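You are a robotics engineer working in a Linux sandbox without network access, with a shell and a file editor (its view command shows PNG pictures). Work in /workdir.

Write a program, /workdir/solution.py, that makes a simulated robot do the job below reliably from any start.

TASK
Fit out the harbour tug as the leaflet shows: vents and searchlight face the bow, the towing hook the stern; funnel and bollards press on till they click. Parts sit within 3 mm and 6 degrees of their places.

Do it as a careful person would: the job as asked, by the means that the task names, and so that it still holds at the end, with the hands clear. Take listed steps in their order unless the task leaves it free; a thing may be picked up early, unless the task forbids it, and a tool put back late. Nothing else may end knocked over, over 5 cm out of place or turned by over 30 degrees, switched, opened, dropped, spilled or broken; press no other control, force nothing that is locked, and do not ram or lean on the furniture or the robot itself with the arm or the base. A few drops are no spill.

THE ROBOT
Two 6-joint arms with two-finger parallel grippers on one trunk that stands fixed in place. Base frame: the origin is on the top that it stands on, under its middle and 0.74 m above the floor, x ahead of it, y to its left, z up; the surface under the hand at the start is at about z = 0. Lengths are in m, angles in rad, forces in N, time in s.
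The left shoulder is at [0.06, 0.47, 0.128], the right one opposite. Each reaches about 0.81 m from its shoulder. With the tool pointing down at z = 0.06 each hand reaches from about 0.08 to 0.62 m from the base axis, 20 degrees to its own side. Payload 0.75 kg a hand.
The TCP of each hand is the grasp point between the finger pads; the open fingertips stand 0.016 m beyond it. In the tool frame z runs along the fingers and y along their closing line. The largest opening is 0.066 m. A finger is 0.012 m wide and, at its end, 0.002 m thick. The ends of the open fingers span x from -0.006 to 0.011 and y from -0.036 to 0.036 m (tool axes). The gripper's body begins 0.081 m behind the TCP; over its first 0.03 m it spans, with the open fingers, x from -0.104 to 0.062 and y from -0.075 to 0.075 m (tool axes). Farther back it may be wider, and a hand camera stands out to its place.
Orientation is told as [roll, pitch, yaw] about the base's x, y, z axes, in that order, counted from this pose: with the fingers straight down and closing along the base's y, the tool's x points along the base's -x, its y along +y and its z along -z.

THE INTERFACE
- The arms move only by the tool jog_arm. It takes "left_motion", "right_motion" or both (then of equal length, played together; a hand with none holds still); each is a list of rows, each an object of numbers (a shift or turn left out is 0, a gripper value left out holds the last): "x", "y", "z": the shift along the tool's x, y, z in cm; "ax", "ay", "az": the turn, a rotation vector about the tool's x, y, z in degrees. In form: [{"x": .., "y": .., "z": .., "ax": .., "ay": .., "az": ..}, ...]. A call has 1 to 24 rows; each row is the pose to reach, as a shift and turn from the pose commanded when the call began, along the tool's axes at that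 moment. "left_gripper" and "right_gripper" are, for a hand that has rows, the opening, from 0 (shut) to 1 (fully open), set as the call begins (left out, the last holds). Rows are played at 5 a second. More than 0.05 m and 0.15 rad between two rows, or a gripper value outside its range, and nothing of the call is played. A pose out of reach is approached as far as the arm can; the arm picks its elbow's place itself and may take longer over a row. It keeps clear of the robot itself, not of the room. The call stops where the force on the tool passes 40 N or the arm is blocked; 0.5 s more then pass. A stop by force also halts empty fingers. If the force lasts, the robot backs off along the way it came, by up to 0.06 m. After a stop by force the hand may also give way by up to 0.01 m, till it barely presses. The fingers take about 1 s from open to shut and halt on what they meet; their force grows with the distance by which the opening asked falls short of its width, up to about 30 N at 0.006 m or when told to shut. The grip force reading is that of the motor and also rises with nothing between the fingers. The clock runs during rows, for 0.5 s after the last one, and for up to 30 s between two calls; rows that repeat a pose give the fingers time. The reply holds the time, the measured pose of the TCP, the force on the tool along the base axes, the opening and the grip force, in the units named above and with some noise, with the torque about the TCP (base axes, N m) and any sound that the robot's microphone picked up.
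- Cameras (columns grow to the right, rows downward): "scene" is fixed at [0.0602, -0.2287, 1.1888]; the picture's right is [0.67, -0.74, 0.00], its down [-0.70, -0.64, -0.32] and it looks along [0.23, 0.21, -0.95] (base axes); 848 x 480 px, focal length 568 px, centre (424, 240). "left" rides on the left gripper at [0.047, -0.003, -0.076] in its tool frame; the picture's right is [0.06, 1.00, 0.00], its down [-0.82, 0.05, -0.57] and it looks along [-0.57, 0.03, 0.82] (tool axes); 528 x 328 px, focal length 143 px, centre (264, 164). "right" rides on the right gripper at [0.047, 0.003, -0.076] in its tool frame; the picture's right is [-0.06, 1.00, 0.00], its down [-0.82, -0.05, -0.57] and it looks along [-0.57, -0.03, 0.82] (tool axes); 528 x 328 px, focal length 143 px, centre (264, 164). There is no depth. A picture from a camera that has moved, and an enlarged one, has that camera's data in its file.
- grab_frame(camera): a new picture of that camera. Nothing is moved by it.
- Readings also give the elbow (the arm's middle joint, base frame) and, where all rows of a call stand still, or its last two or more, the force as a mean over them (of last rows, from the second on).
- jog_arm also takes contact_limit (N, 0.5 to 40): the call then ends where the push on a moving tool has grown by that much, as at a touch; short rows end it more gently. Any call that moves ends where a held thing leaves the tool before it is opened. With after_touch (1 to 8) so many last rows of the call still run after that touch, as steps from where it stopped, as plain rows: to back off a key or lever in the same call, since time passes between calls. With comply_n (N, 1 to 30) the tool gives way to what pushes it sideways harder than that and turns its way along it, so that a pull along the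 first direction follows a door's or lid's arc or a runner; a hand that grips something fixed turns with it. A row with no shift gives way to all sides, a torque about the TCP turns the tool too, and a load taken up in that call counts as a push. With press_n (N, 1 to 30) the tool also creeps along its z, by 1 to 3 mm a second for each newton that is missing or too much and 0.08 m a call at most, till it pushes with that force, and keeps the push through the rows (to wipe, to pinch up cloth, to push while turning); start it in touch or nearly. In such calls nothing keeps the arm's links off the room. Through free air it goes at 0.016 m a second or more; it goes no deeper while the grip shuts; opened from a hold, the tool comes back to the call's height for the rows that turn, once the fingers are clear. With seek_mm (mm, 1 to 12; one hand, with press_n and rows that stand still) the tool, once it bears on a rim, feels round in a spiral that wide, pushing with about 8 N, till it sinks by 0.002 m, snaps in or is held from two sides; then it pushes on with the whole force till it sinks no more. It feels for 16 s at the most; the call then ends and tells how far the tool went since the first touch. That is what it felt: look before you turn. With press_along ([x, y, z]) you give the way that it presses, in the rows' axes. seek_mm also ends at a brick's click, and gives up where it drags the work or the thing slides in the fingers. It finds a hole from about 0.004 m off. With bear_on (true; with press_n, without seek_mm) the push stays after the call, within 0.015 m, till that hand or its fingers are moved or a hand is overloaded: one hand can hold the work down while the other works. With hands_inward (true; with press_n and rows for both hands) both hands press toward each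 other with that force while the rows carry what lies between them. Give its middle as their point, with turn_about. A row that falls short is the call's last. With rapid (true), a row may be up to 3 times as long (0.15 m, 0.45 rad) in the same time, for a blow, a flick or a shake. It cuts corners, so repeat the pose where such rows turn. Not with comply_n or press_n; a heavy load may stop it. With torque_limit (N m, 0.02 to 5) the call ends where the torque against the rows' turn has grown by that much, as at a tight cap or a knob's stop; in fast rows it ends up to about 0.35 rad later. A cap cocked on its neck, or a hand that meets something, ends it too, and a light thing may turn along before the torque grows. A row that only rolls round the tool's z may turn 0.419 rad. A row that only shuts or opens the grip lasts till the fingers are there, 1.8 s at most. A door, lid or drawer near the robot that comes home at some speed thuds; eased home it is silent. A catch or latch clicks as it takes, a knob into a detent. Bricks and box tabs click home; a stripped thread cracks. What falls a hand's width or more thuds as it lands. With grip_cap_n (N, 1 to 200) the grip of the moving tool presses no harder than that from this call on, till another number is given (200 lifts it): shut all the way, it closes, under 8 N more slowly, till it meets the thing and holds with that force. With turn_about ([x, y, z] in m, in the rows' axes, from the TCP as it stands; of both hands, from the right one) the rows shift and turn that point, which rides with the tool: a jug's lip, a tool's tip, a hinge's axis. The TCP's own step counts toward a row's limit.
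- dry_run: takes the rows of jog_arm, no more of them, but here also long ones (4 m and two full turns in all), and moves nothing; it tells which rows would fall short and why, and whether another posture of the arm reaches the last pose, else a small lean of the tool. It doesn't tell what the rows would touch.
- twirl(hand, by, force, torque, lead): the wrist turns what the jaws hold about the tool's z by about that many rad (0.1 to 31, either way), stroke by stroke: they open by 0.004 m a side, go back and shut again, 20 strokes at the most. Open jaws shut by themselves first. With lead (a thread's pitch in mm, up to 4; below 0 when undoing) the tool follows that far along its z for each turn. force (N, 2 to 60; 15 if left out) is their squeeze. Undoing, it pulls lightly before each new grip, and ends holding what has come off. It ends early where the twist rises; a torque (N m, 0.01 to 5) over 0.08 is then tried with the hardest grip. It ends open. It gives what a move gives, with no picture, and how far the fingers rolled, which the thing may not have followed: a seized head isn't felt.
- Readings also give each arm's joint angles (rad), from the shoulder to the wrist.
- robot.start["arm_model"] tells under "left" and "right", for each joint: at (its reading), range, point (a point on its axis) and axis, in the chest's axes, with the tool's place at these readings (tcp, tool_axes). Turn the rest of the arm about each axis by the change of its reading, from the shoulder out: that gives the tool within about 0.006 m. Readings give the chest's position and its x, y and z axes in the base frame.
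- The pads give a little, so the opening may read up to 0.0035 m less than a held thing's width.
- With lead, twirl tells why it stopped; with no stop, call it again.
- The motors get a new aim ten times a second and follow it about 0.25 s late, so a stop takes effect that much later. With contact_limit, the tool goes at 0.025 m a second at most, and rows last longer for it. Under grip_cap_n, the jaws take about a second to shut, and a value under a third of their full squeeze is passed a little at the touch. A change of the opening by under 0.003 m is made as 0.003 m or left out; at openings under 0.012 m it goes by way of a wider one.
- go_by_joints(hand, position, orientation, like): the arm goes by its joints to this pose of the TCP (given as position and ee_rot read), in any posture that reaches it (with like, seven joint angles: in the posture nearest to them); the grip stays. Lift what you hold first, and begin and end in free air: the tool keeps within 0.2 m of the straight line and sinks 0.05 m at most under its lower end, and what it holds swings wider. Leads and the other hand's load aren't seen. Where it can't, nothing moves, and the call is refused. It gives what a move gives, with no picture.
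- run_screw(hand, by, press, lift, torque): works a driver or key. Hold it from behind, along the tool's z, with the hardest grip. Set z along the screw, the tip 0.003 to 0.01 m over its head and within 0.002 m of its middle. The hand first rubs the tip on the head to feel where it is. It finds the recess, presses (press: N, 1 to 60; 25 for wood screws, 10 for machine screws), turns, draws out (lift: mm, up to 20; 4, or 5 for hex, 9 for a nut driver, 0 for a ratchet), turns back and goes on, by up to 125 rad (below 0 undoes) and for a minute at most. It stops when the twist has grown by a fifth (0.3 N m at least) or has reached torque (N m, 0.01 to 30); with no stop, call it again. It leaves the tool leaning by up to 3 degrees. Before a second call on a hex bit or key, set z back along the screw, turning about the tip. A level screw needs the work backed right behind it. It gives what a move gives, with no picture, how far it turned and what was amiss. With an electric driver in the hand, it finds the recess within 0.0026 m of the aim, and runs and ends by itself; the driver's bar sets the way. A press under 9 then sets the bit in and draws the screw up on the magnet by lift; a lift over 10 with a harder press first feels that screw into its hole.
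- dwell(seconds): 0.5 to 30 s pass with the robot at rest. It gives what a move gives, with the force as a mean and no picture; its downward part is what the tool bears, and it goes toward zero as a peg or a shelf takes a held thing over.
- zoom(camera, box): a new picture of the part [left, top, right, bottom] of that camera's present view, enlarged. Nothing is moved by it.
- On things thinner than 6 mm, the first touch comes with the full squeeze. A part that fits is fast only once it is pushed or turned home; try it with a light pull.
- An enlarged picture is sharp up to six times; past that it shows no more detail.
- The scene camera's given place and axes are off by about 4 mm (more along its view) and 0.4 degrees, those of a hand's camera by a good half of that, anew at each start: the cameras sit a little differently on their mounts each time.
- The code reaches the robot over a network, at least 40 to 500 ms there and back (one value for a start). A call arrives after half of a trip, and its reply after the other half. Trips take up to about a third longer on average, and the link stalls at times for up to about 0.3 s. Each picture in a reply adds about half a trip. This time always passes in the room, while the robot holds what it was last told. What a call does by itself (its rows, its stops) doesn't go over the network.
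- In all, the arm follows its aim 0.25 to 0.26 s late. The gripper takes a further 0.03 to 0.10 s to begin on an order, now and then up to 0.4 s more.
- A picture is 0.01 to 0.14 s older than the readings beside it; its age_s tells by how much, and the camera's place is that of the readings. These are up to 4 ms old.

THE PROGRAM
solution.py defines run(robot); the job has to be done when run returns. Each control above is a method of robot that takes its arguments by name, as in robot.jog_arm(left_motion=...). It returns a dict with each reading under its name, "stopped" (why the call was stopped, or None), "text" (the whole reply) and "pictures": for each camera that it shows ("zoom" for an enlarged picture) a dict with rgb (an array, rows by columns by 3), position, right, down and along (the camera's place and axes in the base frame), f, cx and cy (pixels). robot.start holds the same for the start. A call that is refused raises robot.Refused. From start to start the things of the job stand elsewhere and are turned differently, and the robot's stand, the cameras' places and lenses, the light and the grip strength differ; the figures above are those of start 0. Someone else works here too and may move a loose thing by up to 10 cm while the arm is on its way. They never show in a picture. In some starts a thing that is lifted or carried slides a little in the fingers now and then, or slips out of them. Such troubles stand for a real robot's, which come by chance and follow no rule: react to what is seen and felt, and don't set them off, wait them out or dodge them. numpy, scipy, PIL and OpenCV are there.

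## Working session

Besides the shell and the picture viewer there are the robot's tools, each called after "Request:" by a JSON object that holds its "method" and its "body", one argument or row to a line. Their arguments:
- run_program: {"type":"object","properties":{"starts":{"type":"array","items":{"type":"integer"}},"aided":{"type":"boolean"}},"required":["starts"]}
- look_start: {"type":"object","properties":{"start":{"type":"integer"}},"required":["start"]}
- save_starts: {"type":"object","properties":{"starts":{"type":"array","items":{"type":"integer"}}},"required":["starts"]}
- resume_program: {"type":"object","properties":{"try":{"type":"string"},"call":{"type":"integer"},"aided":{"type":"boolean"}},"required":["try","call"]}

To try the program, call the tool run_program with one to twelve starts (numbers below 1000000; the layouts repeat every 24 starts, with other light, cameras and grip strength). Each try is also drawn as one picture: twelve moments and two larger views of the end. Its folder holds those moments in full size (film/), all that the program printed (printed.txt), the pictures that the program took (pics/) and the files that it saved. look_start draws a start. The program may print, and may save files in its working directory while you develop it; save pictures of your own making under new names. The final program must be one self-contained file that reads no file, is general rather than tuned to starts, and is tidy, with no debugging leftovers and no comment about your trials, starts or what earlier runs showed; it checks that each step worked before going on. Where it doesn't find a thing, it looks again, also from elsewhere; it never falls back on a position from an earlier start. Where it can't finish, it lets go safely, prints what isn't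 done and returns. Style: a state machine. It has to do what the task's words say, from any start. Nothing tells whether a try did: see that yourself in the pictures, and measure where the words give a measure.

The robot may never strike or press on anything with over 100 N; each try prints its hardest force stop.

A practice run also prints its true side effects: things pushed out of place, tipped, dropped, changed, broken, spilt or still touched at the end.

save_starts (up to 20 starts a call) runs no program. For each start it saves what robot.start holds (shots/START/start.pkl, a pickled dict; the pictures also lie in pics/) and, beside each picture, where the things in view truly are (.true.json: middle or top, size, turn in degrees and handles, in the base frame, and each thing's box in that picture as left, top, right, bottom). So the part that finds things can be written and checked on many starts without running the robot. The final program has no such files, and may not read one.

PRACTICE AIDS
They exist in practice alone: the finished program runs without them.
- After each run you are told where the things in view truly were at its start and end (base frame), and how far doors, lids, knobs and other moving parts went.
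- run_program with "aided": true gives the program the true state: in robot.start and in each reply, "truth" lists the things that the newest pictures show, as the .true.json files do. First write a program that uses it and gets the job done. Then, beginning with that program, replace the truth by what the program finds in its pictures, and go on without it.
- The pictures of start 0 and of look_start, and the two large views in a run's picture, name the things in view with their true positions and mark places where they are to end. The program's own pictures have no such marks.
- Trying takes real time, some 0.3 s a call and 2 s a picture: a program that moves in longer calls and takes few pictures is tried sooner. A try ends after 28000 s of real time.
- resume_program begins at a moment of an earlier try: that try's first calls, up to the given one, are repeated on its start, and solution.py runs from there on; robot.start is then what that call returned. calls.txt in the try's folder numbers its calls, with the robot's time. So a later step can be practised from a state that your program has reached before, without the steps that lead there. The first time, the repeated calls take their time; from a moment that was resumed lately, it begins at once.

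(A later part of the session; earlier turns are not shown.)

```bash
cd /workdir && cat src/e_arm.py src/f_rig.py
```

```text
# ---------------------------------------------------------------- the arms

SIDES = ("left", "right")
DOWNWARD = np.diag([-1.0, 1.0, -1.0])
UPPER_ARM, FOREARM, HAND = np.array([0.0595, 0.0, 0.3]), 0.3, 0.2
FULL_OPENING = 0.066
JOINT_STIFFNESS = np.array([40.0, 140.0, 180.0, 45.0, 50.0, 8.0])
# By how much a joint's aim must lead it: constant, per N m of weight, and the same two for its friction.
USUAL_LEAD = 1e-3 * np.array([[0, 0, 2.0, 0], [0, -2.5, 4.5, 1.25], [0, -2.1, 3.0, 1.0],
                              [0, -5.0, 3.3, 1.0], [0, -5.0, 4.5, 1.0], [0, 0, 2.5, 0]])


class Trouble(Exception):
    """A step did not go as it should."""


class Chain:
    """The kinematics of one arm; angles and poses may come in stacks."""

    def __init__(self, model, chest):
        self.sense = np.sign(model["axis"][0][2])
        self.base = frame(np.add(chest, model["point"][1]))
        self.limits = np.delete(model["range"], 2, 0) + [0.1, -0.1]

    def links(self, q):
        """Places and axes of the six joints, and the tool's pose."""
        q = np.asarray(q, float)
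        at, R = np.broadcast_to(self.base[:3, 3], q.shape[:-1] + (3,)), self.base[:3, :3]
        places, axes = [], []
        steps = (0 * UP, UPPER_ARM, FOREARM * UP, 0 * UP, 0 * UP, HAND * UP)
        for j, (axis, step) in enumerate(zip((2, 1, 1, 2, 1, 2), steps)):
            sense = self.sense if axis == 2 else 1
            R = R @ spin(axis, sense * q[..., j])
            places.append(at)
            axes.append(sense * R[..., axis])
            at = at + R @ step
        return np.stack(places, -2), np.stack(axes, -2), frames(at, R)

    def pose(self, q):
        return self.links(q)[2]

    @staticmethod
    def bends(out, up):
        """The shoulder's and the elbow's angles that put the wrist that far out from the shoulder and above it."""
        length, crook = np.linalg.norm(UPPER_ARM), np.arctan2(UPPER_ARM[0], UPPER_ARM[2])
        bend = np.arccos(np.clip((out ** 2 + up ** 2 - length ** 2 - FOREARM ** 2) / (2 * length * FOREARM), -1, 1))
        lift = np.arctan2(out, up) - crook - np.arctan2(FOREARM * np.sin(bend), length + FOREARM * np.cos(bend))
        return lift, bend + crook

    def raised(self, q, height, drawn_in):
        """A posture like q with the tool that high, and the wrist drawn by a share toward mid reach."""
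        places, _, tool = self.links(q)
        if not drawn_in and tool[2, 3] >= height:
            return q
        wrist = places[3] - places[0]
        out, up = np.hypot(*wrist[:2]), wrist[2] + np.linspace(0, 0.32, 33)
        out = np.minimum(out + drawn_in * (0.3 - out), np.sqrt(np.maximum(0.585 ** 2 - up ** 2, 0.04)))
        postures = np.tile(q, (len(up), 1))
        postures[:, 1], postures[:, 2] = self.bends(out, up)
        postures[:, 4] = np.clip(q[4] - np.cos(q[3]) * (postures - q)[:, 1:3].sum(1), 0.3, max(q[4], 1.6))
        heights = self.pose(postures)[:, 2, 3]
        return postures[np.argmax(heights >= min(height, heights.max()))]

    def solve(self, T):
        """Joint angles for tool poses, and how far they stay from every limit (below 0: out of reach)."""
        T = inverse(self.base) @ T
        wrist = T[..., :3, 3] - HAND * T[..., :3, 2]
        swing, out = np.arctan2(wrist[..., 1], wrist[..., 0]), np.hypot(wrist[..., 0], wrist[..., 1])
        lift, elbow = self.bends(out, wrist[..., 2])
        M = np.swapaxes(spin(2, swing) @ spin(1, lift + elbow), -1, -2) @ T[..., :3, :3]
        q = np.stack([self.sense * swing, lift, elbow, self.sense * np.arctan2(M[..., 1, 2], M[..., 0, 2]),
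                      np.arccos(np.clip(M[..., 2, 2], -1, 1)),
                      self.sense * np.arctan2(M[..., 2, 1], -M[..., 2, 0])], -1)
        slack = np.minimum(q - self.limits[:, 0], self.limits[:, 1] - q).min(-1)
        others = (elbow - 0.5, q[..., 4] - 0.25, 2.0 - np.abs(q[..., 3]), 2.3 - np.abs(swing), 3 * (out - 0.12))
        return q, np.min([slack, *others], 0)

    def jacobian(self, q):
        """The tool's speed and spin in the base frame for each joint."""
        places, axes, T = self.links(q)
        return np.swapaxes(np.concatenate([np.cross(axes, T[..., None, :3, 3] - places), axes], -1), -1, -2)

    def weight(self, q):
        """Roughly the torque that the arm's own weight puts on each joint."""
        places, axes, T = self.links(q)
        masses = ((1, 0.8, places[..., 1:3, :].mean(-2)), (2, 0.75, places[..., 2:4, :].mean(-2)),
                  (5, 0.9, T[..., :3, 3] - 0.11 * T[..., :3, 2] - 0.01 * T[..., :3, 0]))
        return sum((np.arange(6) <= last) * (np.cross(centre[..., None, :] - places, -9.81 * mass * UP) * axes).sum(-1)
                   for last, mass, centre in masses)


class Arm:
    """Moves one arm along true joint angles, allowing for its offsets, its sag and its friction."""

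    def __init__(self, rig, side):
        self.rig, self.side = rig, side
        start = rig.robot.start
        self.motors, self.chain = (Chain(start["arm_model"][side], start["chest position"]) for _ in range(2))
        self.mount = inverse(self.told_pose()) @ camera_pose(start["pictures"][side])
        self.aim = self.told_pose()
        self.lead = USUAL_LEAD.copy()
        self.lead_cov = np.tile(np.diag([1.0, 0.6, 1.0, 0.3]) ** 2 * 1e-6, (6, 1, 1))
        self.lead_cov[3:, 1, 1] *= 25
        self.load = None

    def told_pose(self):
        reading = self.rig.reading
        axes = Rotation.from_euler("xyz", reading[self.side + "_ee_rot"]).as_matrix() @ DOWNWARD
        return frame(reading[self.side + "_position"], axes)

    def told_joints(self):
        return self.motors.solve(self.told_pose())[0]

    def joints(self):
        q = self.told_joints()
        return q + self.rig.errors.of_joints(self, q)

    def pose(self):
        return self.chain.pose(self.joints())

    def lens(self):
        """The camera's pose in the tool frame."""
        return self.mount @ from_twist(self.rig.errors.of_mount(self))

    def opening(self):
        return self.rig.reading[self.side + "_grip_width"]

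    def lead_terms(self, q, sense):
        weight = self.chain.weight(q)
        return np.stack([np.ones_like(weight), weight, sense, sense * np.abs(weight)], -1)

    def learn_lead(self, q, sense):
        """Learns from a move through free air by how much the joints trail their aims."""
        terms, lead = self.lead_terms(q, sense), self.motors.solve(self.aim)[0] - q
        for j in np.nonzero(np.abs(sense) > 0.99)[0]:
            pull = self.lead_cov[j] @ terms[j]
            doubt, miss = terms[j] @ pull + 0.0025 ** 2, lead[j] - self.lead[j] @ terms[j]
            if miss ** 2 < 12 * doubt:
                self.lead[j] += pull * miss / doubt
                self.lead_cov[j] -= np.outer(pull, pull) / doubt

    def take_up(self):
        """Gives the arm a first aim, a little above where it stands."""
        self.aim = shifted(self.told_pose(), 0.02 * UP)
        self.rig.call("go_by_joints", hand=self.side, position=self.aim[:3, 3].tolist(),
                      orientation=Rotation.from_matrix(self.aim[:3, :3] @ DOWNWARD).as_euler("xyz").tolist(),
                      like=self.rig.reading[self.side + "_joint angles"])

    def play(self, aims, opening=None, **options):
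        """Sends poses to the motors as rows; tells why the arm was stopped, if it was."""
        if opening is not None:
            options[self.side + "_gripper"] = float(np.clip(opening / FULL_OPENING, 0, 1))
        while len(aims):
            rows, last = [], self.aim
            for aim in aims[:24]:
                twist = to_twist(inverse(self.aim) @ aim)
                if rows and np.linalg.norm(twist[3:]) > 2.6:
                    break
                rows.append(dict(zip(("x", "y", "z", "ax", "ay", "az"), np.r_[twist[:3] * 100, twist[3:] / DEG].tolist())))
                last = aim
            reading = self.rig.call("jog_arm", **{self.side + "_motion": rows}, **options)
            self.aim, aims = last, aims[len(rows):]
            if reading["stopped"]:
                self.aim = self.told_pose()
                return reading["stopped"]
            if "out of reach" in reading["text"]:
                self.take_up()
                return "the arm fell short"
        return None

    def follow(self, path, pace=0.04, push=None, opening=None, rest=0, **options):
        """Goes along true joint angles at pace m a row; push is a force to bear on something with at the end."""
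        here = self.told_joints()
        path = np.atleast_2d(path)
        path = np.r_[[here], path - self.rig.errors.of_joints(self, path)]
        sense = np.clip(np.diff(path, axis=0) / 0.0015, -1, 1)
        for k in range(1, len(sense)):
            sense[k] = np.where(np.abs(sense[k]) < 1, np.clip(sense[k - 1] + 2 * sense[k], -1, 1), sense[k])
        aims = path[1:] + (self.lead_terms(path[1:], sense) * self.lead).sum(-1)
        if push is not None:
            aims[-1] += self.chain.jacobian(path[-1])[:3].T @ push / JOINT_STIFFNESS
        aims = np.r_[[self.motors.solve(self.aim)[0]], aims]
        fine = np.concatenate([np.linspace(a, b, int(np.abs(b - a).max() / 0.02) + 2)[1:] for a, b in zip(aims, aims[1:])])
        fine = np.r_[aims[:1], fine]
        poses = self.motors.pose(fine)
        turn = Rotation.from_matrix(np.swapaxes(poses[:-1, :3, :3], 1, 2) @ poses[1:, :3, :3]).magnitude()
        shift = np.linalg.norm(np.diff(poses[:, :3, 3], axis=0), axis=1)
        length = np.r_[0, np.cumsum(np.maximum(shift / pace, turn / min(0.14, 8 * pace)) + 1e-9)]
        marks = np.linspace(0, length[-1], int(np.ceil(length[-1])) + 1)[1:]
        rows = self.motors.pose(np.array([np.interp(marks, length, joint) for joint in fine.T]).T)
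        stopped = self.play(list(rows) + [rows[-1]] * rest, opening, **options)
        if not stopped and push is None and not options:
            self.learn_lead(self.told_joints(), sense[-1] * (np.abs(path[-1] - path[max(-4, -len(path))]) > 0.012))
        return stopped

    def straight(self, start, end):
        """Joint angles along a straight line between two tool poses, or None where it leaves the reach."""
        shift, turn = gap(start, end)
        shares = np.linspace(0, 1, int(max(shift / 0.012, turn / 0.08)) + 2)[1:]
        path, slack = self.chain.solve(np.array([blend(start, end, share) for share in shares]))
        jumps = np.abs(np.diff(np.r_[[self.chain.solve(start)[0]], path], axis=0)).max()
        return path if slack.min() > -0.03 and jumps < 0.6 else None

    def slide(self, target, pace=0.02, **options):
        """Takes the tool straight to a pose."""
        path = self.straight(self.pose(), target)
        if path is None:
            raise Trouble("the way leaves the arm's reach")
        return self.follow(path, pace, **options)

    def set_fingers(self, opening, **options):
        self.play([self.aim] * (3 + int(abs(opening - self.opening()) / 0.012)), opening, **options)

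# ---------------------------------------------------------------- the robot and what it gets wrong

SAGGING = [1, 2, 4]


class Errors:
    """A running estimate of the joints' offsets and sag, the cameras' mounts and the hull's place."""

    BLOCKS = {"left": slice(0, 21), "right": slice(21, 42), "scene": slice(42, 48), "hull": slice(48, 54)}

    def __init__(self, arms):
        self.arms = arms
        joints = [0.02, 0.012, 0.015, 0.04, 0.025, 0.045]
        arm = np.r_[joints, 0.001, 0.002, 0.004, 3 * MM, 3 * MM, 2 * MM, 0.003, 0.003, 0.001, [2.3 * MM] * 3, [0.2 * DEG] * 3]
        scene = np.r_[4 * MM, 4 * MM, 8 * MM, [0.45 * DEG] * 3]
        hull = np.r_[30 * MM, 30 * MM, 0.3 * MM, 0.03 * DEG, 0.03 * DEG, 4 * DEG]
        self.values, self.cov = np.zeros(54), np.diag(np.r_[arm, arm, scene, hull] ** 2)

    def of(self, name):
        return self.values[self.BLOCKS[name]]

    def of_joints(self, arm, q):
        values = self.of(arm.side)
        return values[:6] + arm.chain.weight(q) * (values[6:9] @ np.eye(6)[SAGGING])

    def of_mount(self, arm):
        return self.of(arm.side)[15:]

    def learn(self, reach, doubt, twist, left):
        """Takes in a fit: reach tells how the errors move the fitted pose, doubt and left its covariances."""
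        gain = self.cov @ reach.T @ np.linalg.inv(doubt)
        self.values = self.values + gain @ twist
        self.cov = self.cov - gain @ (doubt - left) @ gain.T
        for side, arm in self.arms.items():
            arm.chain.base = arm.motors.base @ from_twist(self.of(side)[9:15])


class Shot:
    """A picture, with what the arm read when it was taken."""

    def __init__(self, rig, camera, picture):
        self.rig, self.camera, self.view = rig, camera, View(picture)
        self.arm = rig.arms.get(camera)
        self.postures = {arm: (arm.joints(), arm.opening()) for arm in rig.arms.values() if arm is not self.arm}
        if self.arm:
            self.told, self.opening = self.arm.told_joints(), self.arm.opening()

    def tool(self):
        return self.arm.chain.pose(self.told + self.rig.errors.of_joints(self.arm, self.told))

    def pose(self):
        if self.arm:
            return self.tool() @ self.arm.lens()
        return self.view.told @ from_twist(self.rig.errors.of("scene"))

    def reach(self, T):
        """How the errors move a thing at the pose T, as this picture shows it, in the thing's own frame."""
        reach = np.zeros((6, len(self.rig.errors.values)))
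        block = reach[:, Errors.BLOCKS[self.camera]]
        block[:, -6:] = -adjoint(inverse(T) @ self.pose())
        if self.arm:
            joints = -adjoint(inverse(T) @ frame(self.tool()[:3, 3])) @ self.arm.chain.jacobian(self.told)
            block[:, :6], block[:, 6:9] = joints, (joints * self.arm.chain.weight(self.told))[:, SAGGING]
            block[:, 9:15] = -adjoint(inverse(T) @ self.arm.chain.base)
        return reach

    def wobble(self, T):
        """The doubt about a thing's pose that no error accounts for."""
        if not self.arm:
            return spread(0.3, 0.05)
        carry = adjoint(inverse(T) @ self.tool())
        return carry @ spread(0.35, 0.12) @ carry.T

    def doubt(self, T):
        reach = self.reach(T)
        return reach @ self.rig.errors.cov @ reach.T + self.wobble(T)


class Rig:
    """The robot with its latest readings."""

    def __init__(self, robot):
        self.robot, self.reading = robot, dict(robot.start)
        self.arms = {side: Arm(self, side) for side in SIDES}
        self.errors = Errors(self.arms)
        self.wide = {name: {key: value for key, value in picture.items() if key != "rgb"}
                     for name, picture in robot.start["pictures"].items()}
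        self.shapes = {name: np.array(np.shape(picture["rgb"])[1::-1]) for name, picture in robot.start["pictures"].items()}

    def call(self, control, **arguments):
        try:
            reply = getattr(self.robot, control)(**arguments)
        except self.robot.Refused as refusal:
            raise Trouble(f"{control} was refused: {refusal}") from refusal
        if "pictures" not in reply or not reply["pictures"]:
            self.reading.update(reply)
        return reply

    def eye(self, camera):
        if camera in self.arms:
            return self.arms[camera].pose() @ self.arms[camera].lens()
        return camera_pose(self.wide[camera]) @ from_twist(self.errors.of("scene"))

    def shoot(self, camera, points=None, border=0.0, most=6.0):
        """Takes a picture, enlarged to show the points with a border (m) round them."""
        shape, lens = self.shapes[camera], self.wide[camera]
        if points is not None:
            local = apply(inverse(self.eye(camera)), points)
            scale = lens["f"] / np.maximum(local[:, 2:], 0.02)
            at = local[:, :2] * scale + [lens["cx"], lens["cy"]]
            low, high = np.clip((at - border * scale).min(0), 0, shape), np.clip((at + border * scale).max(0), 0, shape)
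            share = max(((high - low) / shape).max(), 1 / most)
            if share < 0.95:
                return self.zoom(camera, (low + high) / 2, share)
        return Shot(self, camera, self.call("grab_frame", camera=camera)["pictures"][camera])

    def zoom(self, camera, middle, share):
        shape = self.shapes[camera]
        corner = np.clip(middle - share * shape / 2, 0, (1 - share) * shape)
        box = np.r_[corner, np.minimum(corner + share * shape, shape)]
        return Shot(self, camera, self.call("zoom", camera=camera, box=box.tolist())["pictures"]["zoom"])
```

```bash
cd /workdir && cat src/g_site.py src/h_moves.py
```

```text
# ---------------------------------------------------------------- what stands where


def hand_points():
    """Points on the hand with shut fingers, the room that each needs, and the finger (+1, -1) that it rides on."""
    sets = [(np.r_[solid.skin(15 * MM)[0], solid.corners], 6 * MM, 0) for solid in HAND_BODY]
    for k, solid in enumerate(finger_solids(0.0)):
        pitch, room = ((3.2, 0.0), (6.0, 1.0), (11.0, 3.0))[k % 3]
        rim = np.linspace(solid.rings[0], np.roll(solid.rings[0], 1, 0), 4).reshape(-1, 3)
        sets.append((np.r_[solid.skin(pitch * MM)[0], rim], room * MM, 1 if k < 3 else -1))
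    return [np.concatenate(column) for column in zip(*[
        (points, np.full(len(points), room), np.full(len(points), side)) for points, room, side in sets])]


HAND_POINTS, HAND_ROOM, HAND_SIDES = hand_points()
HAND_CORNERS = np.concatenate([solid.corners for solid in HAND_BODY[:3]])


def hand_at(opening):
    return HAND_POINTS + np.outer(HAND_SIDES, [0, opening / 2, 0])


def arm_solids(arm, q, opening):
    places, axes, tool = arm.chain.links(q)
    placed = [(solid, tool) for solid in HAND_BODY + finger_solids(opening)]
    for start, end in (places[1:3], places[2:4]):
        along = unit(end - start)
        placed.append((LINK, frame(start, np.c_[np.cross(axes[1], along), axes[1], along])))
    return placed


def carried(poses, points):
    """Points of a moving frame at each of its poses, in one list."""
    return (points @ np.swapaxes(poses[:, :3, :3], 1, 2) + poses[:, None, :3, 3]).reshape(-1, 3)


class Thing:
    """A part of the kit; its pose is in the base frame, and cov is the doubt about it in its own."""

    def __init__(self, kind, pose, cov):
        self.kind, self.model, self.pose, self.cov = kind, kind.model, pose, cov
        self.slot, self.holder, self.grip = None, None, None
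        self.sure, self.shown, self.seen, self.eyes = False, 1.0, None, []

    def fallen(self):
        return abs(self.pose[2, 2] - self.kind.usual[0][2, 2]) > 0.2

    def middle(self):
        return apply(self.pose, self.model.centre)

    def corners(self):
        return apply(self.pose, self.model.box)


class Site:
    """All that is known to stand on the table."""

    def __init__(self, rig):
        self.rig, self.things, self.greys = rig, [], {}
        self.hull_start = self.leaflet = None
        self.standing, self.slots, self.unseen = standing_things(), kit_slots(), np.zeros((0, 3))

    def loose(self, kind=None):
        return [thing for thing in self.things if not thing.slot and not thing.holder and kind in (None, thing.kind)]

    def needed(self, kind):
        return sum(slot.kind is kind and not slot.thing for slot in self.slots)

    def wanted(self):
        """The kinds of part that are still to be fitted."""
        return list(dict.fromkeys(slot.kind for slot in self.slots if not slot.thing))

    def missing(self):
        return [kind for kind in self.wanted() if len(self.loose(kind)) < self.needed(kind)]

    def occupied(self, fit):
        """Whether a fitted part would stand inside something known."""
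        return (Cover(self.solids()).distance(apply(fit.pose, fit.kind.model.points), MM) < -1.5 * MM).mean() > 0.1

    def add(self, thing):
        """Lists a part, in place of one that was only glimpsed if that makes too many."""
        glimpsed = [old for old in self.loose(thing.kind) if old.shown < 0.6]
        if glimpsed and thing.kind not in self.missing():
            self.things.remove(min(glimpsed, key=lambda old: old.shown))
        self.things.append(thing)

    def place_of(self, slot):
        return (slot.bearer.thing.pose if slot.bearer else self.hull()) @ slot.place

    def hull(self):
        return self.hull_start @ from_twist(self.rig.errors.of("hull"))

    def solids(self, but=()):
        """Everything that stands about, except the things or models named."""
        placed = list(self.standing)
        if self.hull_start is not None and HULL not in but:
            placed += HULL.placed(self.hull())
        if self.leaflet is not None and LEAFLET not in but:
            placed += LEAFLET.placed(self.leaflet)
        for thing in self.things:
            if thing not in but and not thing.holder:
                placed += thing.model.placed(thing.pose)
        return placed

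    def view(self, shot, but=()):
        """The picture as a view that knows what blocks its sight, except the things or models named."""
        blockers = self.solids(but)
        for arm, posture in shot.postures.items():
            blockers += arm_solids(arm, *posture)
        if shot.arm:
            tool, load = shot.tool(), shot.arm.load
            blockers += [(solid, tool) for solid in finger_solids(shot.opening)]
            if load and load not in but:
                blockers += load.model.placed(tool @ load.grip)
        return shot.view.put(shot.pose(), blockers)

    def find_hull(self, shot):
        """Looks for the planked deck all over the table."""
        view = self.view(shot, [HULL])
        x, y = np.meshgrid(np.arange(0, 0.7, 0.004), np.arange(-0.5, 0.5, 0.004), indexing="ij")
        at = view.project(np.stack([x, y, np.full_like(x, DECK * MM)], -1)).astype(np.float32)
        plan = cv2.remap(view.image, at, None, cv2.INTER_LINEAR) + 1
        tint = np.log(plan / np.median(plan[plan.min(2) > 2], 0))
        warm = ((tint[..., 0] - tint[..., 2] > 0.35) & (tint[..., 0] > 0)).astype(np.uint8)
        _, labels, stats, _ = cv2.connectedComponentsWithStats(cv2.morphologyEx(warm, cv2.MORPH_OPEN, np.ones((3, 3))))
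        fits = []
        for label in np.argsort(-stats[1:, cv2.CC_STAT_AREA])[:3] + 1:
            patch = np.c_[x[labels == label], y[labels == label]]
            keel = np.linalg.eigh(np.cov(patch.T))[1][:, 1]
            fits += [locate(HULL, view, frame([*patch.mean(0), 0], rot_z(heading(way))),
                            spread([15, 15, 1], [0.1, 0.1, 4]), 3) for way in (keel, -keel)]
        best = max(fits, key=lambda fit: fit.support, default=None)
        if best and best.support > 0.55:
            self.hull_start = frame([*best.pose[:2, 3], 0], rot_z(heading(best.pose[:3, 0])))
            self.learn_from_hull(shot)
        return self.hull_start is not None

    def find_leaflet(self, shot):
        view = self.view(shot, [LEAFLET])
        fits = []
        for x in np.arange(0.45, 0.7, 0.06):
            for y in np.arange(-0.3, 0.31, 0.1):
                for yaw in (-0.2, 0.0, 0.2):
                    T = frame([x, y, 0], rot_z(yaw))
                    fits += guesses(LEAFLET, view, T, spread([15, 24, 0.1], [0.01, 0.01, 2.6]), 1500, 1)[0]
        fits = [locate(LEAFLET, view, T, spread([10, 10, 3], [0.3, 0.5, 1.5]), 3, 1500)
                for _, T in sorted(fits, key=lambda found: -found[0])[:8]]
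        best = max(fits, key=lambda fit: fit.support * min(fit.count, 150) ** 0.5, default=None)
        if best and best.support > 0.6:
            self.leaflet = frame([*best.pose[:2, 3], 0], rot_z(heading(best.pose[:3, 0])))

    def learn_from_hull(self, shot):
        """Corrects the estimate of the robot's errors by where a picture shows the hull, and gives that pose."""
        errors, T = self.rig.errors, self.hull()
        reach = shot.reach(T)
        reach[:, Errors.BLOCKS["hull"]] = np.eye(6)
        doubt = reach @ errors.cov @ reach.T + shot.wobble(T)
        fit = locate(HULL, self.view(shot, [HULL]), T, doubt)
        if fit.support > 0.55 and fit.count > 60:
            shown = inverse(shot.pose()) @ fit.pose
            errors.learn(reach, doubt, to_twist(inverse(T) @ fit.pose), fit.cov)
            for thing in self.things:
                if thing.slot:
                    thing.pose = self.hull() @ inverse(T) @ thing.pose
            return shot.pose() @ shown
        return None

    def learn_from_fingers(self, shot):
        """Corrects the estimate of a camera's mount by where its picture shows the fingers."""
        errors, T = self.rig.errors, shot.tool()
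        reach = np.zeros((6, len(errors.values)))
        reach[:, Errors.BLOCKS[shot.camera]][:, -6:] = -adjoint(shot.arm.lens())
        doubt = reach @ errors.cov @ reach.T + spread(0.3, 0.1)
        fit = locate(finger_model(shot.opening), shot.view.put(shot.pose()), T, doubt)
        if fit.support > 0.5:
            errors.learn(reach, doubt, to_twist(inverse(T) @ fit.pose), fit.cov)
        return fit


class Room:
    """Tells how much room an arm has among the things that stand about."""

    def __init__(self, solids):
        self.cover = Cover(solids)

    def for_points(self, points, most=0.02, floor=True):
        distance = self.cover.distance(points, most)
        return np.minimum(distance, points[:, 2]) if floor else distance

    def for_hand(self, tools, opening, most=0.012, floor=True):
        """The least room for the hand at each of the tool's poses."""
        distance = self.for_points(carried(tools, hand_at(opening)), most + HAND_ROOM.max(), floor)
        return np.minimum((distance.reshape(len(tools), -1) - HAND_ROOM).min(1), most)

    def for_load(self, poses, model, most=0.012, floor=True):
        return self.for_points(carried(poses, model.points[::3]), most, floor).reshape(len(poses), -1).min(1)

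    def for_links(self, arm, path, most=0.012):
        """The least room that the forearm and the upper arm have, and that they leave the hand, at each posture."""
        places, _, tools = arm.chain.links(path)
        upper, fore = np.linspace(places[:, 1], places[:, 2], 11), np.linspace(places[:, 2], places[:, 3], 11)
        points = np.r_[upper[6:], fore]
        room = self.for_points(points.reshape(-1, 3), most + 0.04).reshape(len(points), -1).min(0) - 0.04
        hand = carried(tools, HAND_CORNERS).reshape(len(path), -1, 1, 3)
        for link, radius in ((upper, 0.045), (fore[:-1], 0.028)):
            room = np.minimum(room, np.linalg.norm(hand - link.swapaxes(0, 1)[:, None], axis=-1).min((1, 2)) - radius)
        return room

    def along(self, arm, path, opening, most=0.012):
        """The least room for the arm and its load at each posture."""
        tools = arm.chain.pose(path)
        room = np.minimum(self.for_hand(tools, opening, most), self.for_links(arm, path, most))
        if arm.load:
            room = np.minimum(room, self.for_load(tools @ arm.load.grip, arm.load.model, most))
        return room

    def route(self, arm, start, end, opening, wanted=0.02):
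        """Joint angles of a way that arches over what lies between two postures, or None."""
        ends = self.along(arm, np.array([start, end]), opening, wanted)
        best, far = (-0.006, None), np.linalg.norm(np.diff(arm.chain.pose([start, end])[:, :2, 3], axis=0)) > 0.08
        for drawn_in in (0.0, 0.7):
            for height in (0.0, 0.13, 0.17, 0.21, 0.25, 0.3, 0.36)[int(far):]:
                corners = [start, *(arm.chain.raised(q, height, drawn_in) for q in (start, end)), end]
                path = np.concatenate([np.linspace(a, b, int(np.abs(b - a) @ [25, 25, 18, 9, 9, 5]) + 2)[1:]
                                       for a, b in zip(corners, corners[1:]) if a is not b])
                places = arm.chain.pose(np.r_[[start], path])[:, :3, 3]
                gone = np.cumsum(np.linalg.norm(np.diff(places, axis=0), axis=1))
                needed = np.minimum(np.minimum(ends[0] + 0.2 * gone, ends[1] + 0.2 * (gone[-1] - gone)), wanted)
                spare = (self.along(arm, path, opening, wanted) - needed).min()
                if spare > -0.002:
                    return path
                best = max(best, (spare, path), key=lambda entry: entry[0])
        return best[1]

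# ---------------------------------------------------------------- getting about and looking

SIGHT = unit([-0.2, 0.0, 1.0])
CLEAR_OF_FINGERS = (np.array([264, 93]), 0.57)


def tool_at(position, yaw, pitch=0.0):
    return frame(position, rot_z(yaw) @ rot_y(pitch) @ DOWNWARD)


def parked(arm):
    return arm.chain.solve(tool_at([0.25, np.sign(arm.chain.base[1, 3]) * 0.5, 0.35], 0))[0]


def effort(start, ends):
    """Roughly the seconds that the way from one posture to others takes."""
    return (np.abs(ends - start) * [2.5, 2.5, 2.0, 1.4, 1.4, 1.4]).max(-1)


def route(site, arm, posture, opening=None):
    return Room(site.solids()).route(arm, arm.joints(), posture, max(opening or 0, arm.opening()))


def travel(site, arm, posture, opening=None):
    """Takes an arm through free air to a posture, with the other arm out of its way."""
    for other in site.rig.arms.values():
        if other is not arm and not np.array_equal(posture, parked(arm)):
            park(site, other)
    path = route(site, arm, posture, opening)
    if path is None:
        raise Trouble("there is no free way")
    stopped = arm.follow(path, opening=opening)
    if stopped:
        raise Trouble(stopped)


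def park(site, arm):
    if np.abs(arm.joints() - parked(arm)).max() > 0.2:
        travel(site, arm, parked(arm))


def viewpoints(site, arm, eye, target, spins=np.arange(12) * np.pi / 6):
    """The postures that hold the camera at the eye with the target in view, the nearest first."""
    def basis(sight):
        across = unit(np.cross(sight, [1, 0.01, 0]))
        return np.c_[np.cross(across, sight), across, sight]
    axes = basis(unit(target - eye)) @ spin(2, spins) @ basis(SIGHT).T
    postures, slack = arm.chain.solve(frames(eye - axes @ arm.lens()[:3, 3], axes))
    postures = postures[slack > 0.02]
    if len(postures):
        postures = postures[Room(site.solids()).along(arm, postures, FULL_OPENING, 0.02) > 0.015]
    return postures[np.argsort(effort(arm.joints(), postures))]


def calibrate(site, arm):
    """Looks at the hull in several postures, which shows how the arm's readings are off."""
    site.learn_from_fingers(site.rig.zoom(arm.side, np.array([264, 160]), 0.45))
    end = np.sign(apply(inverse(site.hull()), arm.chain.base[:3, 3])[0])
    for along, twist, pitch, distance in ((0.15, 0, 0, 0.22), (0.1, 2.2, 0.3, 0.19), (0.05, 0.6, -0.3, 0.21),
                                          (0.12, -1.8, 0.2, 0.18)):
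        target = apply(site.hull(), [end * along, 0, DECK * MM])
        tool = tool_at(target, heading(target - arm.chain.base[:3, 3]) + end * twist, pitch)
        posture, slack = arm.chain.solve(tool @ frame(-arm.lens()[:3, 3] - distance * SIGHT))
        if slack > 0:
            travel(site, arm, posture)
            site.learn_from_hull(site.rig.zoom(arm.side, *CLEAR_OF_FINGERS))
```

```bash
cd /workdir && cat src/i_find.py src/j_plan.py
```

```text
# ---------------------------------------------------------------- finding parts in pictures

WORK_AREA = np.array([[-0.065, -0.56], [0.68, 0.56]])


def on_table(points):
    return ((points[..., :2] > WORK_AREA[0]) & (points[..., :2] < WORK_AREA[1])).all(-1)


def level_doubt(T, shift, height, tilt, turn):
    """The covariance of a pose from deviations (mm, degrees) along and about the base's axes."""
    carry = adjoint(frame(axes=T[:3, :3].T))
    return carry @ spread([shift, shift, height], [tilt, tilt, turn]) @ carry.T


class Spot:
    """A place where a picture shows something unknown: a convex outline at the height of a low part."""

    def __init__(self, outline):
        self.outline, self.middle = outline, (outline.min(0) + outline.max(0)) / 2
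        self.radius = np.linalg.norm(outline - self.middle, axis=1).max()


class Search:
    """Tells parts from the bare table in one picture; but names the known things that are to be looked for too."""

    def __init__(self, site, shot, but=()):
        self.site, self.shot, self.but, self.likenesses = site, shot, list(but), {}
        self.refresh()
        enough = self.free.mean() > 0.1
        if enough or shot.camera not in site.greys:
            pixels = self.view.image[(self.free > 0) | (not enough)][::7]
            dull = np.ptp(pixels, axis=1) / (pixels.mean(1) + 1)
            site.greys[shot.camera] = np.median(pixels[dull <= np.percentile(dull, 55)], 0)
        tint = np.log((self.view.image + 10) / (site.greys[shot.camera] + 10))
        self.tint = np.stack([tint[..., 0] - tint[..., 1], tint[..., 2] - tint[..., 1], tint.mean(2)])
        self.bare = np.maximum(self.likeness((0, 0, -0.1)), 0.3)

    def refresh(self):
        """Works out anew where the picture shows the table, as far as the known things go."""
        self.view = self.site.view(self.shot, self.but)
        pixels = np.stack(np.meshgrid(*[np.arange(1.5, size, 4) for size in self.view.shape]), -1)
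        ground = self.view.on_level(pixels, 0.0)
        free = (np.abs(ground[..., :2] - WORK_AREA.mean(0)) < np.ptp(WORK_AREA, axis=0) / 2 + 0.03).all(-1)
        free[free] = ~self.view.blockers.hides(ground[free], self.view.pose[:3, 3], 2 * MM)
        self.free = cv2.resize(free.astype(np.uint8), tuple(self.view.shape), interpolation=cv2.INTER_NEAREST)

    def likeness(self, colour):
        if colour not in self.likenesses:
            (red, blue, light), depth = self.tint, float(np.hypot(*colour[:2]))
            share = np.clip((red * colour[0] + blue * colour[1]) / (depth ** 2 + 1e-6), 0.55, 1.2)
            off = ((red - share * colour[0]) ** 2 + (blue - share * colour[1]) ** 2) / (0.06 + 0.1 * depth) ** 2
            self.likenesses[colour] = np.exp(-0.5 * (off + (light - colour[2]) ** 2 / (0.4 + 0.4 * min(depth, 0.5)) ** 2))
        return self.likenesses[colour]

    def hints(self, names):
        """For each colour, how much more each pixel is like it than like the table."""
        return np.array([self.likeness(COLOURS[name]) - self.bare for name in names])

    def scale(self, point):
        """Pixels to the metre at a point."""
        return self.view.f / max((point - self.view.pose[:3, 3]) @ self.view.pose[:3, 2], 0.03)

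    def spots(self):
        """The places on the table where there are edges or colours that nothing known accounts for."""
        sharp = self.view.edge_field(1).max(0) > 0.5
        odd = (np.hypot(self.tint[0], self.tint[1]) > 0.25) | (self.tint[2] > 0.35)
        marks = (sharp | odd) * cv2.erode(self.free, np.ones((3, 3)))
        _, labels, stats, _ = cv2.connectedComponentsWithStats(cv2.morphologyEx(marks, cv2.MORPH_CLOSE, np.ones((5, 5))))
        spots = []
        for label in np.nonzero(stats[1:, cv2.CC_STAT_AREA] > 12)[0] + 1:
            pixels = cv2.convexHull(np.argwhere(labels == label)[:, ::-1].astype(np.float32))[:, 0]
            spot = Spot(self.view.on_level(pixels, 0.012))
            if on_table(spot.middle) and min(cv2.minAreaRect(pixels)[1]) > 4 * MM * self.scale(spot.middle):
                spot.marks = stats[label, cv2.CC_STAT_AREA] / self.scale(spot.middle) ** 2
                spots.append(spot)
        return sorted(spots, key=lambda spot: -spot.marks)

    def spot_of(self, thing):
        corners = thing.corners()
        corners[:, 2] = np.minimum(corners[:, 2], 0.05)
        return Spot(self.view.on_level(self.view.project(corners), 0.012))

    def judge(self, kind, fit):
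        """Adds to a fit how well the colours agree, how much of the part shows, and what it explains in all."""
        eye = apply(inverse(fit.pose), self.view.pose[:3, 3])
        points, colours = kind.model.surface(eye)
        points = apply(fit.pose, points)
        seen = self.view.sees(points)
        fit.kind, fit.shown, fit.tinted, fit.score = kind, seen.mean(), 0.0, 0.0
        if seen.any():
            names, which = np.unique(colours[seen], return_inverse=True)
            local = apply(inverse(self.view.pose), points[seen])
            fit.tinted = self.view.look_up(np.array([self.likeness(COLOURS[name]) for name in names]), which, local).mean()
            hint = self.view.look_up(self.hints(names), which, local).mean()
            fit.score = (fit.support - 0.35 + 0.6 * hint) * fit.count * 3.0 / self.scale(fit.pose[:3, 3]) / MM
        return fit

    def confirm(self, kind, T, cov):
        """Fits a part near a pose."""
        return self.judge(kind, locate(kind.model, self.view, T, cov + self.shot.doubt(T), 3.0, 1500))

    def guesses(self, kind, rest, spot):
        """The likeliest poses of a part that lies in a certain way at a spot."""
        view, model, scale = self.view, kind.model, self.scale(spot.middle)
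        radius = np.linalg.norm(apply(rest, model.points)[:, :2], axis=1).max()
        step = max(radius / 9, 1.3 / scale, spot.radius / 25, 1.3 * MM)
        span = np.arange(0, spot.radius + 0.6 * radius, step)
        shifts = np.stack(np.meshgrid(*[np.r_[-span[:0:-1], span]] * 2, [0.0]), -1).reshape(-1, 3)
        centre = view.on_level(view.project(spot.middle), min(apply(rest, model.centre)[2], 0.025)) * [1, 1, 0]
        period = 2 * np.pi / (kind.turns if abs(rest[2, 2]) > 0.99 else 1)
        names = sorted(set(model.colours) - {""})
        layers = self.hints(names) * self.free
        into_view = inverse(view.pose)
        shifts = shifts @ view.pose[:3, :3]

        def colour_scores(layers, T, shifts, most):
            points, colours = model.surface(apply(inverse(T), view.pose[:3, 3]))
            some = slice(None, None, len(points) // most + 1)
            return view.look_up(layers, np.searchsorted(names, colours[some]), apply(into_view @ T, points[some]) + shifts[:, None]).mean(1)

        inside = cv2.fillConvexPoly(np.zeros_like(self.free), cv2.convexHull(np.int32(view.project(spot.outline))), 1)
        likely = (layers + self.bare) * (inside & self.free)
        rough = np.max([colour_scores(likely, frame(centre, rot_z(yaw)) @ rest, shifts, 25)
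                        for yaw in np.arange(0, period, np.pi / 4)], 0)
        if rough.max() < 0.15:
            return []
        shifts = shifts[np.argsort(-rough)[:250]]
        first = shifts[:30].mean(0)
        centre, shifts = centre + view.pose[:3, :3] @ first, shifts - first
        blur = 2 * int(0.8 * step * scale + 0.5) + 1
        field = (view.edge_field(blur) - 0.35) * self.free
        found = []
        for yaw in np.arange(0, period - 1e-6, period / np.ceil(period / min(1.8 * step / radius, 0.27))):
            T = frame(centre, rot_z(yaw)) @ rest
            trace = view.outline(model, T, max(3.0, radius * scale / 9), blocked=False)
            edges = view.look_up(field, trace.directions(), apply(trace.local, trace.points) + shifts[:, None])
            scores = edges @ trace.weight / trace.weight.sum() + 0.6 * colour_scores(layers, T, shifts, 50)
            found.append((scores.max(), yaw, shifted(T, view.pose[:3, :3] @ shifts[scores.argmax()])))
        peaks = [entry for before, entry, after in zip(found[-1:] + found, found, found[1:] + found[:1])
                 if entry[0] >= max(before[0], after[0], 0.05)]
        return [(score, T) for score, _, T in peaks]

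    def recognise(self, kinds, spot, any_way=False):
        """The fits of parts at a spot, the best first."""
        fits = []
        for kind in kinds:
            found = [entry for rest in (kind.rests if any_way else kind.usual) for entry in self.guesses(kind, rest, spot)]
            found.sort(key=lambda entry: -entry[0])
            fits += [self.confirm(kind, T, level_doubt(T, 2, 0.3, 0.3, 6)) for score, T in found[:4] if score > 0.6 * found[0][0]]
        return sorted(fits, key=lambda fit: -fit.score)


def alike(kind, A, B):
    """Whether two poses of a part are much the same, but for its equal turns."""
    turn = min(gap(A, B @ equal)[1] for equal in kind.equals)
    return turn < 0.5 and np.linalg.norm(apply(A, kind.model.centre) - apply(B, kind.model.centre)) < 0.4 * kind.model.size.max()


def plain(fit):
    return fit.support > 0.55 and fit.tinted > 0.25 and fit.shown > 0.6


def likely(fit):
    return fit.support > 0.5 and fit.tinted > 0.25 and fit.score > 20


def take_stock(site, shot, any_way=False):
    """Brings the list of loose parts in line with a picture."""
    search, doubted = Search(site, shot), []
    for thing in site.loose():
        if search.view.frames(thing.corners()).all():
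            search.view = site.view(shot, [thing])
            fit = search.confirm(thing.kind, thing.pose, thing.cov)
            if thing.sure and likely(fit):
                if shot.arm and plain(fit):
                    thing.pose, thing.seen = fit.pose, shot
            elif fit.shown > min(thing.shown, 0.6):
                site.things.remove(thing)
                doubted.append(thing)
    tried = []
    while True:
        search.refresh()
        spots = [search.spot_of(thing) for thing in doubted]
        spots = [spot for spot in search.spots() + spots if search.view.frames(spot.middle[None], 25).all()
                 and all(np.linalg.norm(spot.middle - middle) > 0.006 for middle in tried)]
        if not spots or len(tried) > 12:
            return
        tried.append(spots[0].middle)
        fits = search.recognise(site.wanted(), spots[0], any_way or any(thing.fallen() for thing in doubted))
        fits = [fit for fit in fits if likely(fit) and not site.occupied(fit)]
        if fits and (plain(fits[0]) or fits[0].kind in site.missing()):
            best = fits[0]
            rival = max((fit.score for fit in fits if fit.kind is not best.kind or not alike(best.kind, fit.pose, best.pose)), default=0)
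            thing = Thing(best.kind, best.pose, level_doubt(best.pose, 2, 0.5, 0.4, 3))
            former = [old for old in doubted if old.kind is best.kind and np.linalg.norm(old.middle() - thing.middle()) < 0.04]
            doubted = [old for old in doubted if old not in former]
            thing.shown, thing.seen, thing.eyes = best.shown, shot, sum((old.eyes for old in former), [])
            thing.sure = bool(shot.arm) and plain(best) and rival < 0.86 * best.score
            site.add(thing)


def scan(site, camera, any_way=False):
    """Looks over the table with one camera, and more closely at whatever is unknown or unsure."""
    rig = site.rig
    wide = Search(site, rig.shoot(camera))
    eye, framed = wide.view.pose[:3, 3], []
    clear = wide.view.sees(site.unseen, 0.012, 20) & (np.linalg.norm(site.unseen - eye, axis=1) < wide.view.f / 380)
    site.unseen = site.unseen[~clear]
    spots = [spot for spot in wide.spots() if site.missing() and wide.scale(spot.middle) > 300]
    if camera in rig.arms:
        spots += [wide.spot_of(thing) for thing in site.loose() if not thing.sure and unit(eye - thing.middle())[2] > 0.8
                  and site.view(wide.shot, [thing]).sees(apply(thing.pose, thing.model.points[::9])).mean() > 0.5]
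    for spot in spots:
        if not any(view.frames(spot.outline, 25).all() for view in framed):
            shot = rig.shoot(camera, np.r_[spot.outline, spot.outline + 0.015 * UP], 0.025, 6.0)
            take_stock(site, shot, any_way)
            framed.append(shot.view)


def table_points(site):
    """Points all over the bare table, a little above it."""
    grid = np.stack(np.meshgrid(*[np.arange(low + 0.02, high - 0.04, 0.02) for low, high in WORK_AREA.T], [0.01]), -1).reshape(-1, 3)
    if site.leaflet is not None:
        local = apply(inverse(site.leaflet), grid)
        grid = grid[(local[:, 0] < 0) | (np.abs(local[:, 1]) > 0.21)]
    return grid[Cover(site.solids()).distance(grid, 0.02) > 0.008]


def look_at(site, points, distance, but=(), earlier=()):
    """Takes a hand's camera to where it has a good view of the points, unlike the earlier ones; tells the arm."""
    middle, cover = (points.min(0) + points.max(0)) / 2, Cover(site.solids(but))
    ways = [rot_z(turn + lean) @ rot_y(lean) @ UP for lean in (0.1, 0.35, 0.6, 0.85) for turn in np.arange(6) * np.pi / 3]
    merits = [(~cover.hides(points, middle + distance * way)).mean() - 0.6 * (1 - way[2])
              - 0.5 * sum(unit(eye - middle) @ way > 0.93 for eye in earlier) for way in ways]
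    for k in np.argsort(merits)[::-1]:
        choices = [(effort(arm.joints(), posture) + 8 * np.linalg.norm(middle - arm.chain.base[:3, 3]), arm, posture)
                   for arm in site.rig.arms.values() if not arm.load
                   for posture in viewpoints(site, arm, middle + distance * ways[k], middle)[:1]]
        for _, arm, posture in sorted(choices, key=lambda choice: choice[0]):
            if route(site, arm, posture, FULL_OPENING) is not None:
                travel(site, arm, posture, FULL_OPENING)
                return arm
    return None

# ---------------------------------------------------------------- choosing grasps

LEAST_ROOM = 1.2 * MM
SPARE_OPENINGS = (14 * MM, 9 * MM, 5.5 * MM)


def strain(arm, tools):
    """How awkward tool poses are for an arm; infinite where it can't take them."""
    higher = tools.copy()
    higher[..., 2, 3] += 0.035
    slack = np.minimum(arm.chain.solve(tools)[1], arm.chain.solve(higher)[1])
    lean = np.arccos(np.clip(-tools[..., 2, 2], -1, 1))
    lowest = (tools[..., 2, :3] @ HAND_CORNERS.T).min(-1) + tools[..., 2, 3]
    cost = 0.6 * lean + 2 * lean ** 2 + 8 * np.maximum(0.25 - slack, 0)
    return np.where((slack > 0.02) & (lean < 95 * DEG) & (lowest > 0.008), cost, np.inf)


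def tightness(room):
    return (max(6 * MM - room, 0) / (3 * MM)) ** 2


class Access:
    """How a hand gets at a part: the tool's pose, the opening, and shifts that lead away empty and loaded."""

    def __init__(self, arm, tool, opening, empty, loaded, cost):
        self.arm, self.tool, self.opening, self.empty, self.loaded, self.cost = arm, tool, opening, empty, loaded, cost


class Stance:
    """A pose in which a part is to be taken or left; it is seated if it fits into something there."""

    def __init__(self, room, kind, pose, seated=False):
        self.room, self.kind, self.pose, self.seated, self.known = room, kind, pose, seated, {}

    def own_room(self, tools, opening):
        points = carried(inverse(self.pose) @ tools, hand_at(opening))
        return (self.kind.model.cover.distance(points, 0.02).reshape(len(tools), -1) - 0.5 * HAND_ROOM).min(1)

    def reachable(self, arm, tool, shifts):
        tools = frames(tool[:3, 3] + shifts, tool[:3, :3])
        postures, slack = arm.chain.solve(tools)
        return tools, np.where(slack > 0, self.room.for_links(arm, postures), -1)

    def way_empty(self, arm, tool, opening, width):
        """The shift that frees the open hand, to where it has room to open fully, and the least room on the way."""
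        best = (LEAST_ROOM, None)
        for way in (-tool[:3, 2], UP, unit(UP - tool[:3, 2]))[:3 if tool[2, 2] > -0.99 else 1]:
            for length in (0.045, 0.07, 0.1, 0.13):
                tools, links = self.reachable(arm, tool, np.outer(np.linspace(0, length, 9)[1:], way))
                if min(self.room.for_hand(tools[-1:], FULL_OPENING)[0], self.own_room(tools[-1:], width)[0]) > 0.008:
                    room = min(links.min(), self.room.for_hand(tools, opening).min(), self.own_room(tools, opening).min() + 3 * MM)
                    best = max(best, (room, length * way), key=lambda entry: entry[0])
                    break
            if best[0] > 5 * MM:
                break
        return best

    def way_loaded(self, arm, tool, width):
        """The shifts that lift the part clear, sideways first if it lies under something."""
        sideways = [[reach * rot_z(turn)[:, 0] + 3 * MM * UP] for reach in (0.012, 0.025, 0.045)
                    for turn in np.arange(8) * np.pi / 4]
        least = min(self.room.for_load(self.pose[None], self.kind.model, floor=False)[0], 2.5 * MM) - 0.5 * MM
        for first in [[]] + sideways * (not self.seated):
            corners = [0 * UP] + first + [sum(first) + (self.kind.entry * self.seated + 0.025) * UP]
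            probes = corners + [corners[-1] + 0.06 * UP]
            shifts = np.concatenate([np.linspace(a, b, 5)[1:] for a, b in zip(probes, probes[1:])])
            if not self.seated and self.room.for_load(frames(self.pose[:3, 3] + shifts, self.pose[:3, :3]),
                                                      self.kind.model, floor=False).min() < least:
                continue
            tools, links = self.reachable(arm, tool, shifts[:-2])
            if min(links.min(), self.room.for_hand(tools, width).min()) > LEAST_ROOM:
                return corners[1:]
        return None

    def access(self, arm, tool, width):
        """The best way for a hand to get at the part with a grasp, or None."""
        openings = sorted({min(max(width + spare, 0.013), FULL_OPENING) for spare in SPARE_OPENINGS}, reverse=True)
        best, loaded = None, None
        if self.own_room(tool[None], width + 3.2 * MM)[0] < 0 or self.room.for_hand(tool[None], openings[-1])[0] < LEAST_ROOM:
            return None
        for opening in openings:
            cost = (openings[0] - opening) / (8 * MM)
            room = self.room.for_hand(tool[None], opening)[0]
            if room < LEAST_ROOM or best and best.cost <= cost + tightness(room):
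                continue
            on_the_way, empty = self.way_empty(arm, tool, opening, width)
            loaded = loaded or empty is not None and self.way_loaded(arm, tool, width)
            cost += tightness(min(room, on_the_way)) + 2 * (len(loaded or ()) > 1)
            if loaded and empty is not None and (not best or cost < best.cost):
                best = Access(arm, tool, opening, empty, loaded, cost)
        return best

    def best_access(self, arm, tools, width, key=None):
        """The best access with any of some tool poses."""
        if key is None or (arm, key) not in self.known:
            strains, best = strain(arm, tools), None
            for k in np.argsort(strains)[:np.isfinite(strains).sum()]:
                if best and best.cost <= strains[k] + 0.3:
                    break
                access = self.access(arm, tools[k], width)
                if access:
                    access.cost += strains[k]
                    best = access if not best or access.cost < best.cost else best
            self.known[arm, key] = best
        return self.known[arm, key]

    def strains(self, arm):
        """For each grasp that heads a family, the least strain of any grasp in it."""
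        if arm not in self.known:
            self.known[arm] = np.full(len(self.kind.grasps), np.inf)
            np.minimum.at(self.known[arm], self.kind.families, strain(arm, self.pose @ self.kind.grasps))
        return self.known[arm]

    def family_access(self, arm, family):
        return self.best_access(arm, self.pose @ self.kind.grasps[self.kind.families == family], self.kind.widths[family], family)


class Move:
    """One pick and place with a grasp of a certain family."""

    def __init__(self, source, target, family, take, leave):
        self.source, self.target, self.take, self.leave = source, target, take, leave
        self.arm, self.width = take.arm, source.kind.widths[family]
        self.cost = source.kind.costs[family] + take.cost + leave.cost


def best_move(arms, source, target, limit=np.inf, tries=60):
    """The cheapest move between two stances that costs less than the limit, or None."""
    bounds = np.array([source.strains(arm) + target.strains(arm) + source.kind.costs for arm in arms])
    best = None
    for index in np.argsort(bounds, axis=None)[:tries]:
        arm, family = arms[index // bounds.shape[1]], index % bounds.shape[1]
        if bounds.flat[index] >= (best.cost - 0.3 if best else limit):
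            break
        take = source.family_access(arm, family)
        leave = take and target.family_access(arm, family)
        move = leave and Move(source, target, family, take, leave)
        if move and move.cost < (best.cost if best else limit):
            best = move
    return best


def workable(arms, stance, count=12, tries=150):
    """Some arms and families of grasps that can get at a stance, with their costs, the cheapest first."""
    bounds = np.array([stance.strains(arm) + stance.kind.costs for arm in arms])
    found = []
    for index in np.argsort(bounds, axis=None)[:min(tries, np.isfinite(bounds).sum())]:
        arm, family = arms[index // bounds.shape[1]], index % bounds.shape[1]
        access = stance.family_access(arm, family)
        if access:
            found.append((access.cost + stance.kind.costs[family], arm, family))
        if len(found) >= count:
            break
    return sorted(found, key=lambda entry: entry[0])


def free_poses(room, thing, rests):
    """Poses on the open table in which a part could be left, and what speaks against each."""
    spots = np.stack(np.meshgrid(np.arange(0.03, 0.53, 0.035), np.arange(-0.42, 0.43, 0.035), [0.012]), -1).reshape(-1, 3)
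    poses, costs = [], []
    for rest in rests:
        radius = np.linalg.norm(apply(rest, thing.model.points)[:, :2], axis=1).max()
        spare = np.min([room.cover.distance(spots + z * UP, radius + 0.06) for z in (0, 0.06)], 0) - radius
        for spot, left in zip(spots[spare > 0.012], spare[spare > 0.012]):
            turns = spin(2, np.arange(12) * np.pi / 6 / (thing.kind.turns if abs(rest[2, 2]) > 0.99 else 1))
            poses.append(frames(spot * [1, 1, 0], turns) @ rest)
            costs.append(np.full(12, 30 * (0.06 - left) + np.linalg.norm(spot - thing.middle())))
    return np.concatenate(poses), np.concatenate(costs)


def least_strain(kind, poses, holds):
    """For each pose of a part, the least cost of any of the holds there."""
    return np.min([cost + strain(arm, poses[:, None] @ kind.grasps[kind.families == family][None, ::1 + kind.turns // 12]).min(1)
                   for cost, arm, family in holds], 0)


def move_by_stages(arms, thing, source, target, limit):
    """The first of two moves that take a part to its target by way of the table, and their cost together."""
    kind = thing.kind
    takes, leaves = workable(arms, source), workable(arms, target, 6)
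    if not takes or not leaves:
        return None, limit
    rests = [rest for rest in kind.rests if rest[2, 2] > -0.2 and not (kind.clicks and rest[2, 2] > 0.9)]
    poses, bounds = free_poses(source.room, thing, rests if thing.fallen() else kind.usual)
    bounds = bounds + least_strain(kind, poses, takes) + least_strain(kind, poses, leaves)
    best = None
    for k in np.argsort(bounds)[:6]:
        if bounds[k] < limit - 0.3:
            stage = Stance(source.room, kind, poses[k])
            second = best_move(arms, stage, target, limit)
            first = second and best_move(arms, source, stage, limit - second.cost, 150)
            if first:
                best, limit = first, first.cost + second.cost
    return best, limit


def move_aside(arms, thing, source):
    """A move that takes a part to a free place, as upright as it can be turned."""
    takes = workable(arms, source, 30)
    for rest in sorted(thing.kind.rests, key=lambda rest: -rest[2, 2]) if takes else ():
        poses, bounds = free_poses(source.room, thing, [rest])
        poses, bounds = poses[np.argsort(bounds)[:600]], np.sort(bounds)[:600]
        bounds = bounds + least_strain(thing.kind, poses, takes)
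        for k in np.argsort(bounds)[:min(4, np.isfinite(bounds).sum())]:
            move = best_move(arms, source, Stance(source.room, thing.kind, poses[k]), tries=150)
            if move:
                return move
    return None


def plan(site, thing, slot):
    """The next move that brings a part toward a slot, and what it costs to get there."""
    arms, room = list(site.rig.arms.values()), Room(site.solids([thing]))
    source, target = Stance(room, thing.kind, thing.pose), Stance(room, thing.kind, site.place_of(slot), True)
    direct = best_move(arms, source, target, tries=150)
    staging = 3.0
    if direct and direct.cost < staging + 5 * thing.kind.clicks:
        return direct, direct.cost
    staged, cost = move_by_stages(arms, thing, source, target, direct.cost - staging if direct else np.inf)
    return staged or direct, cost + staging
```

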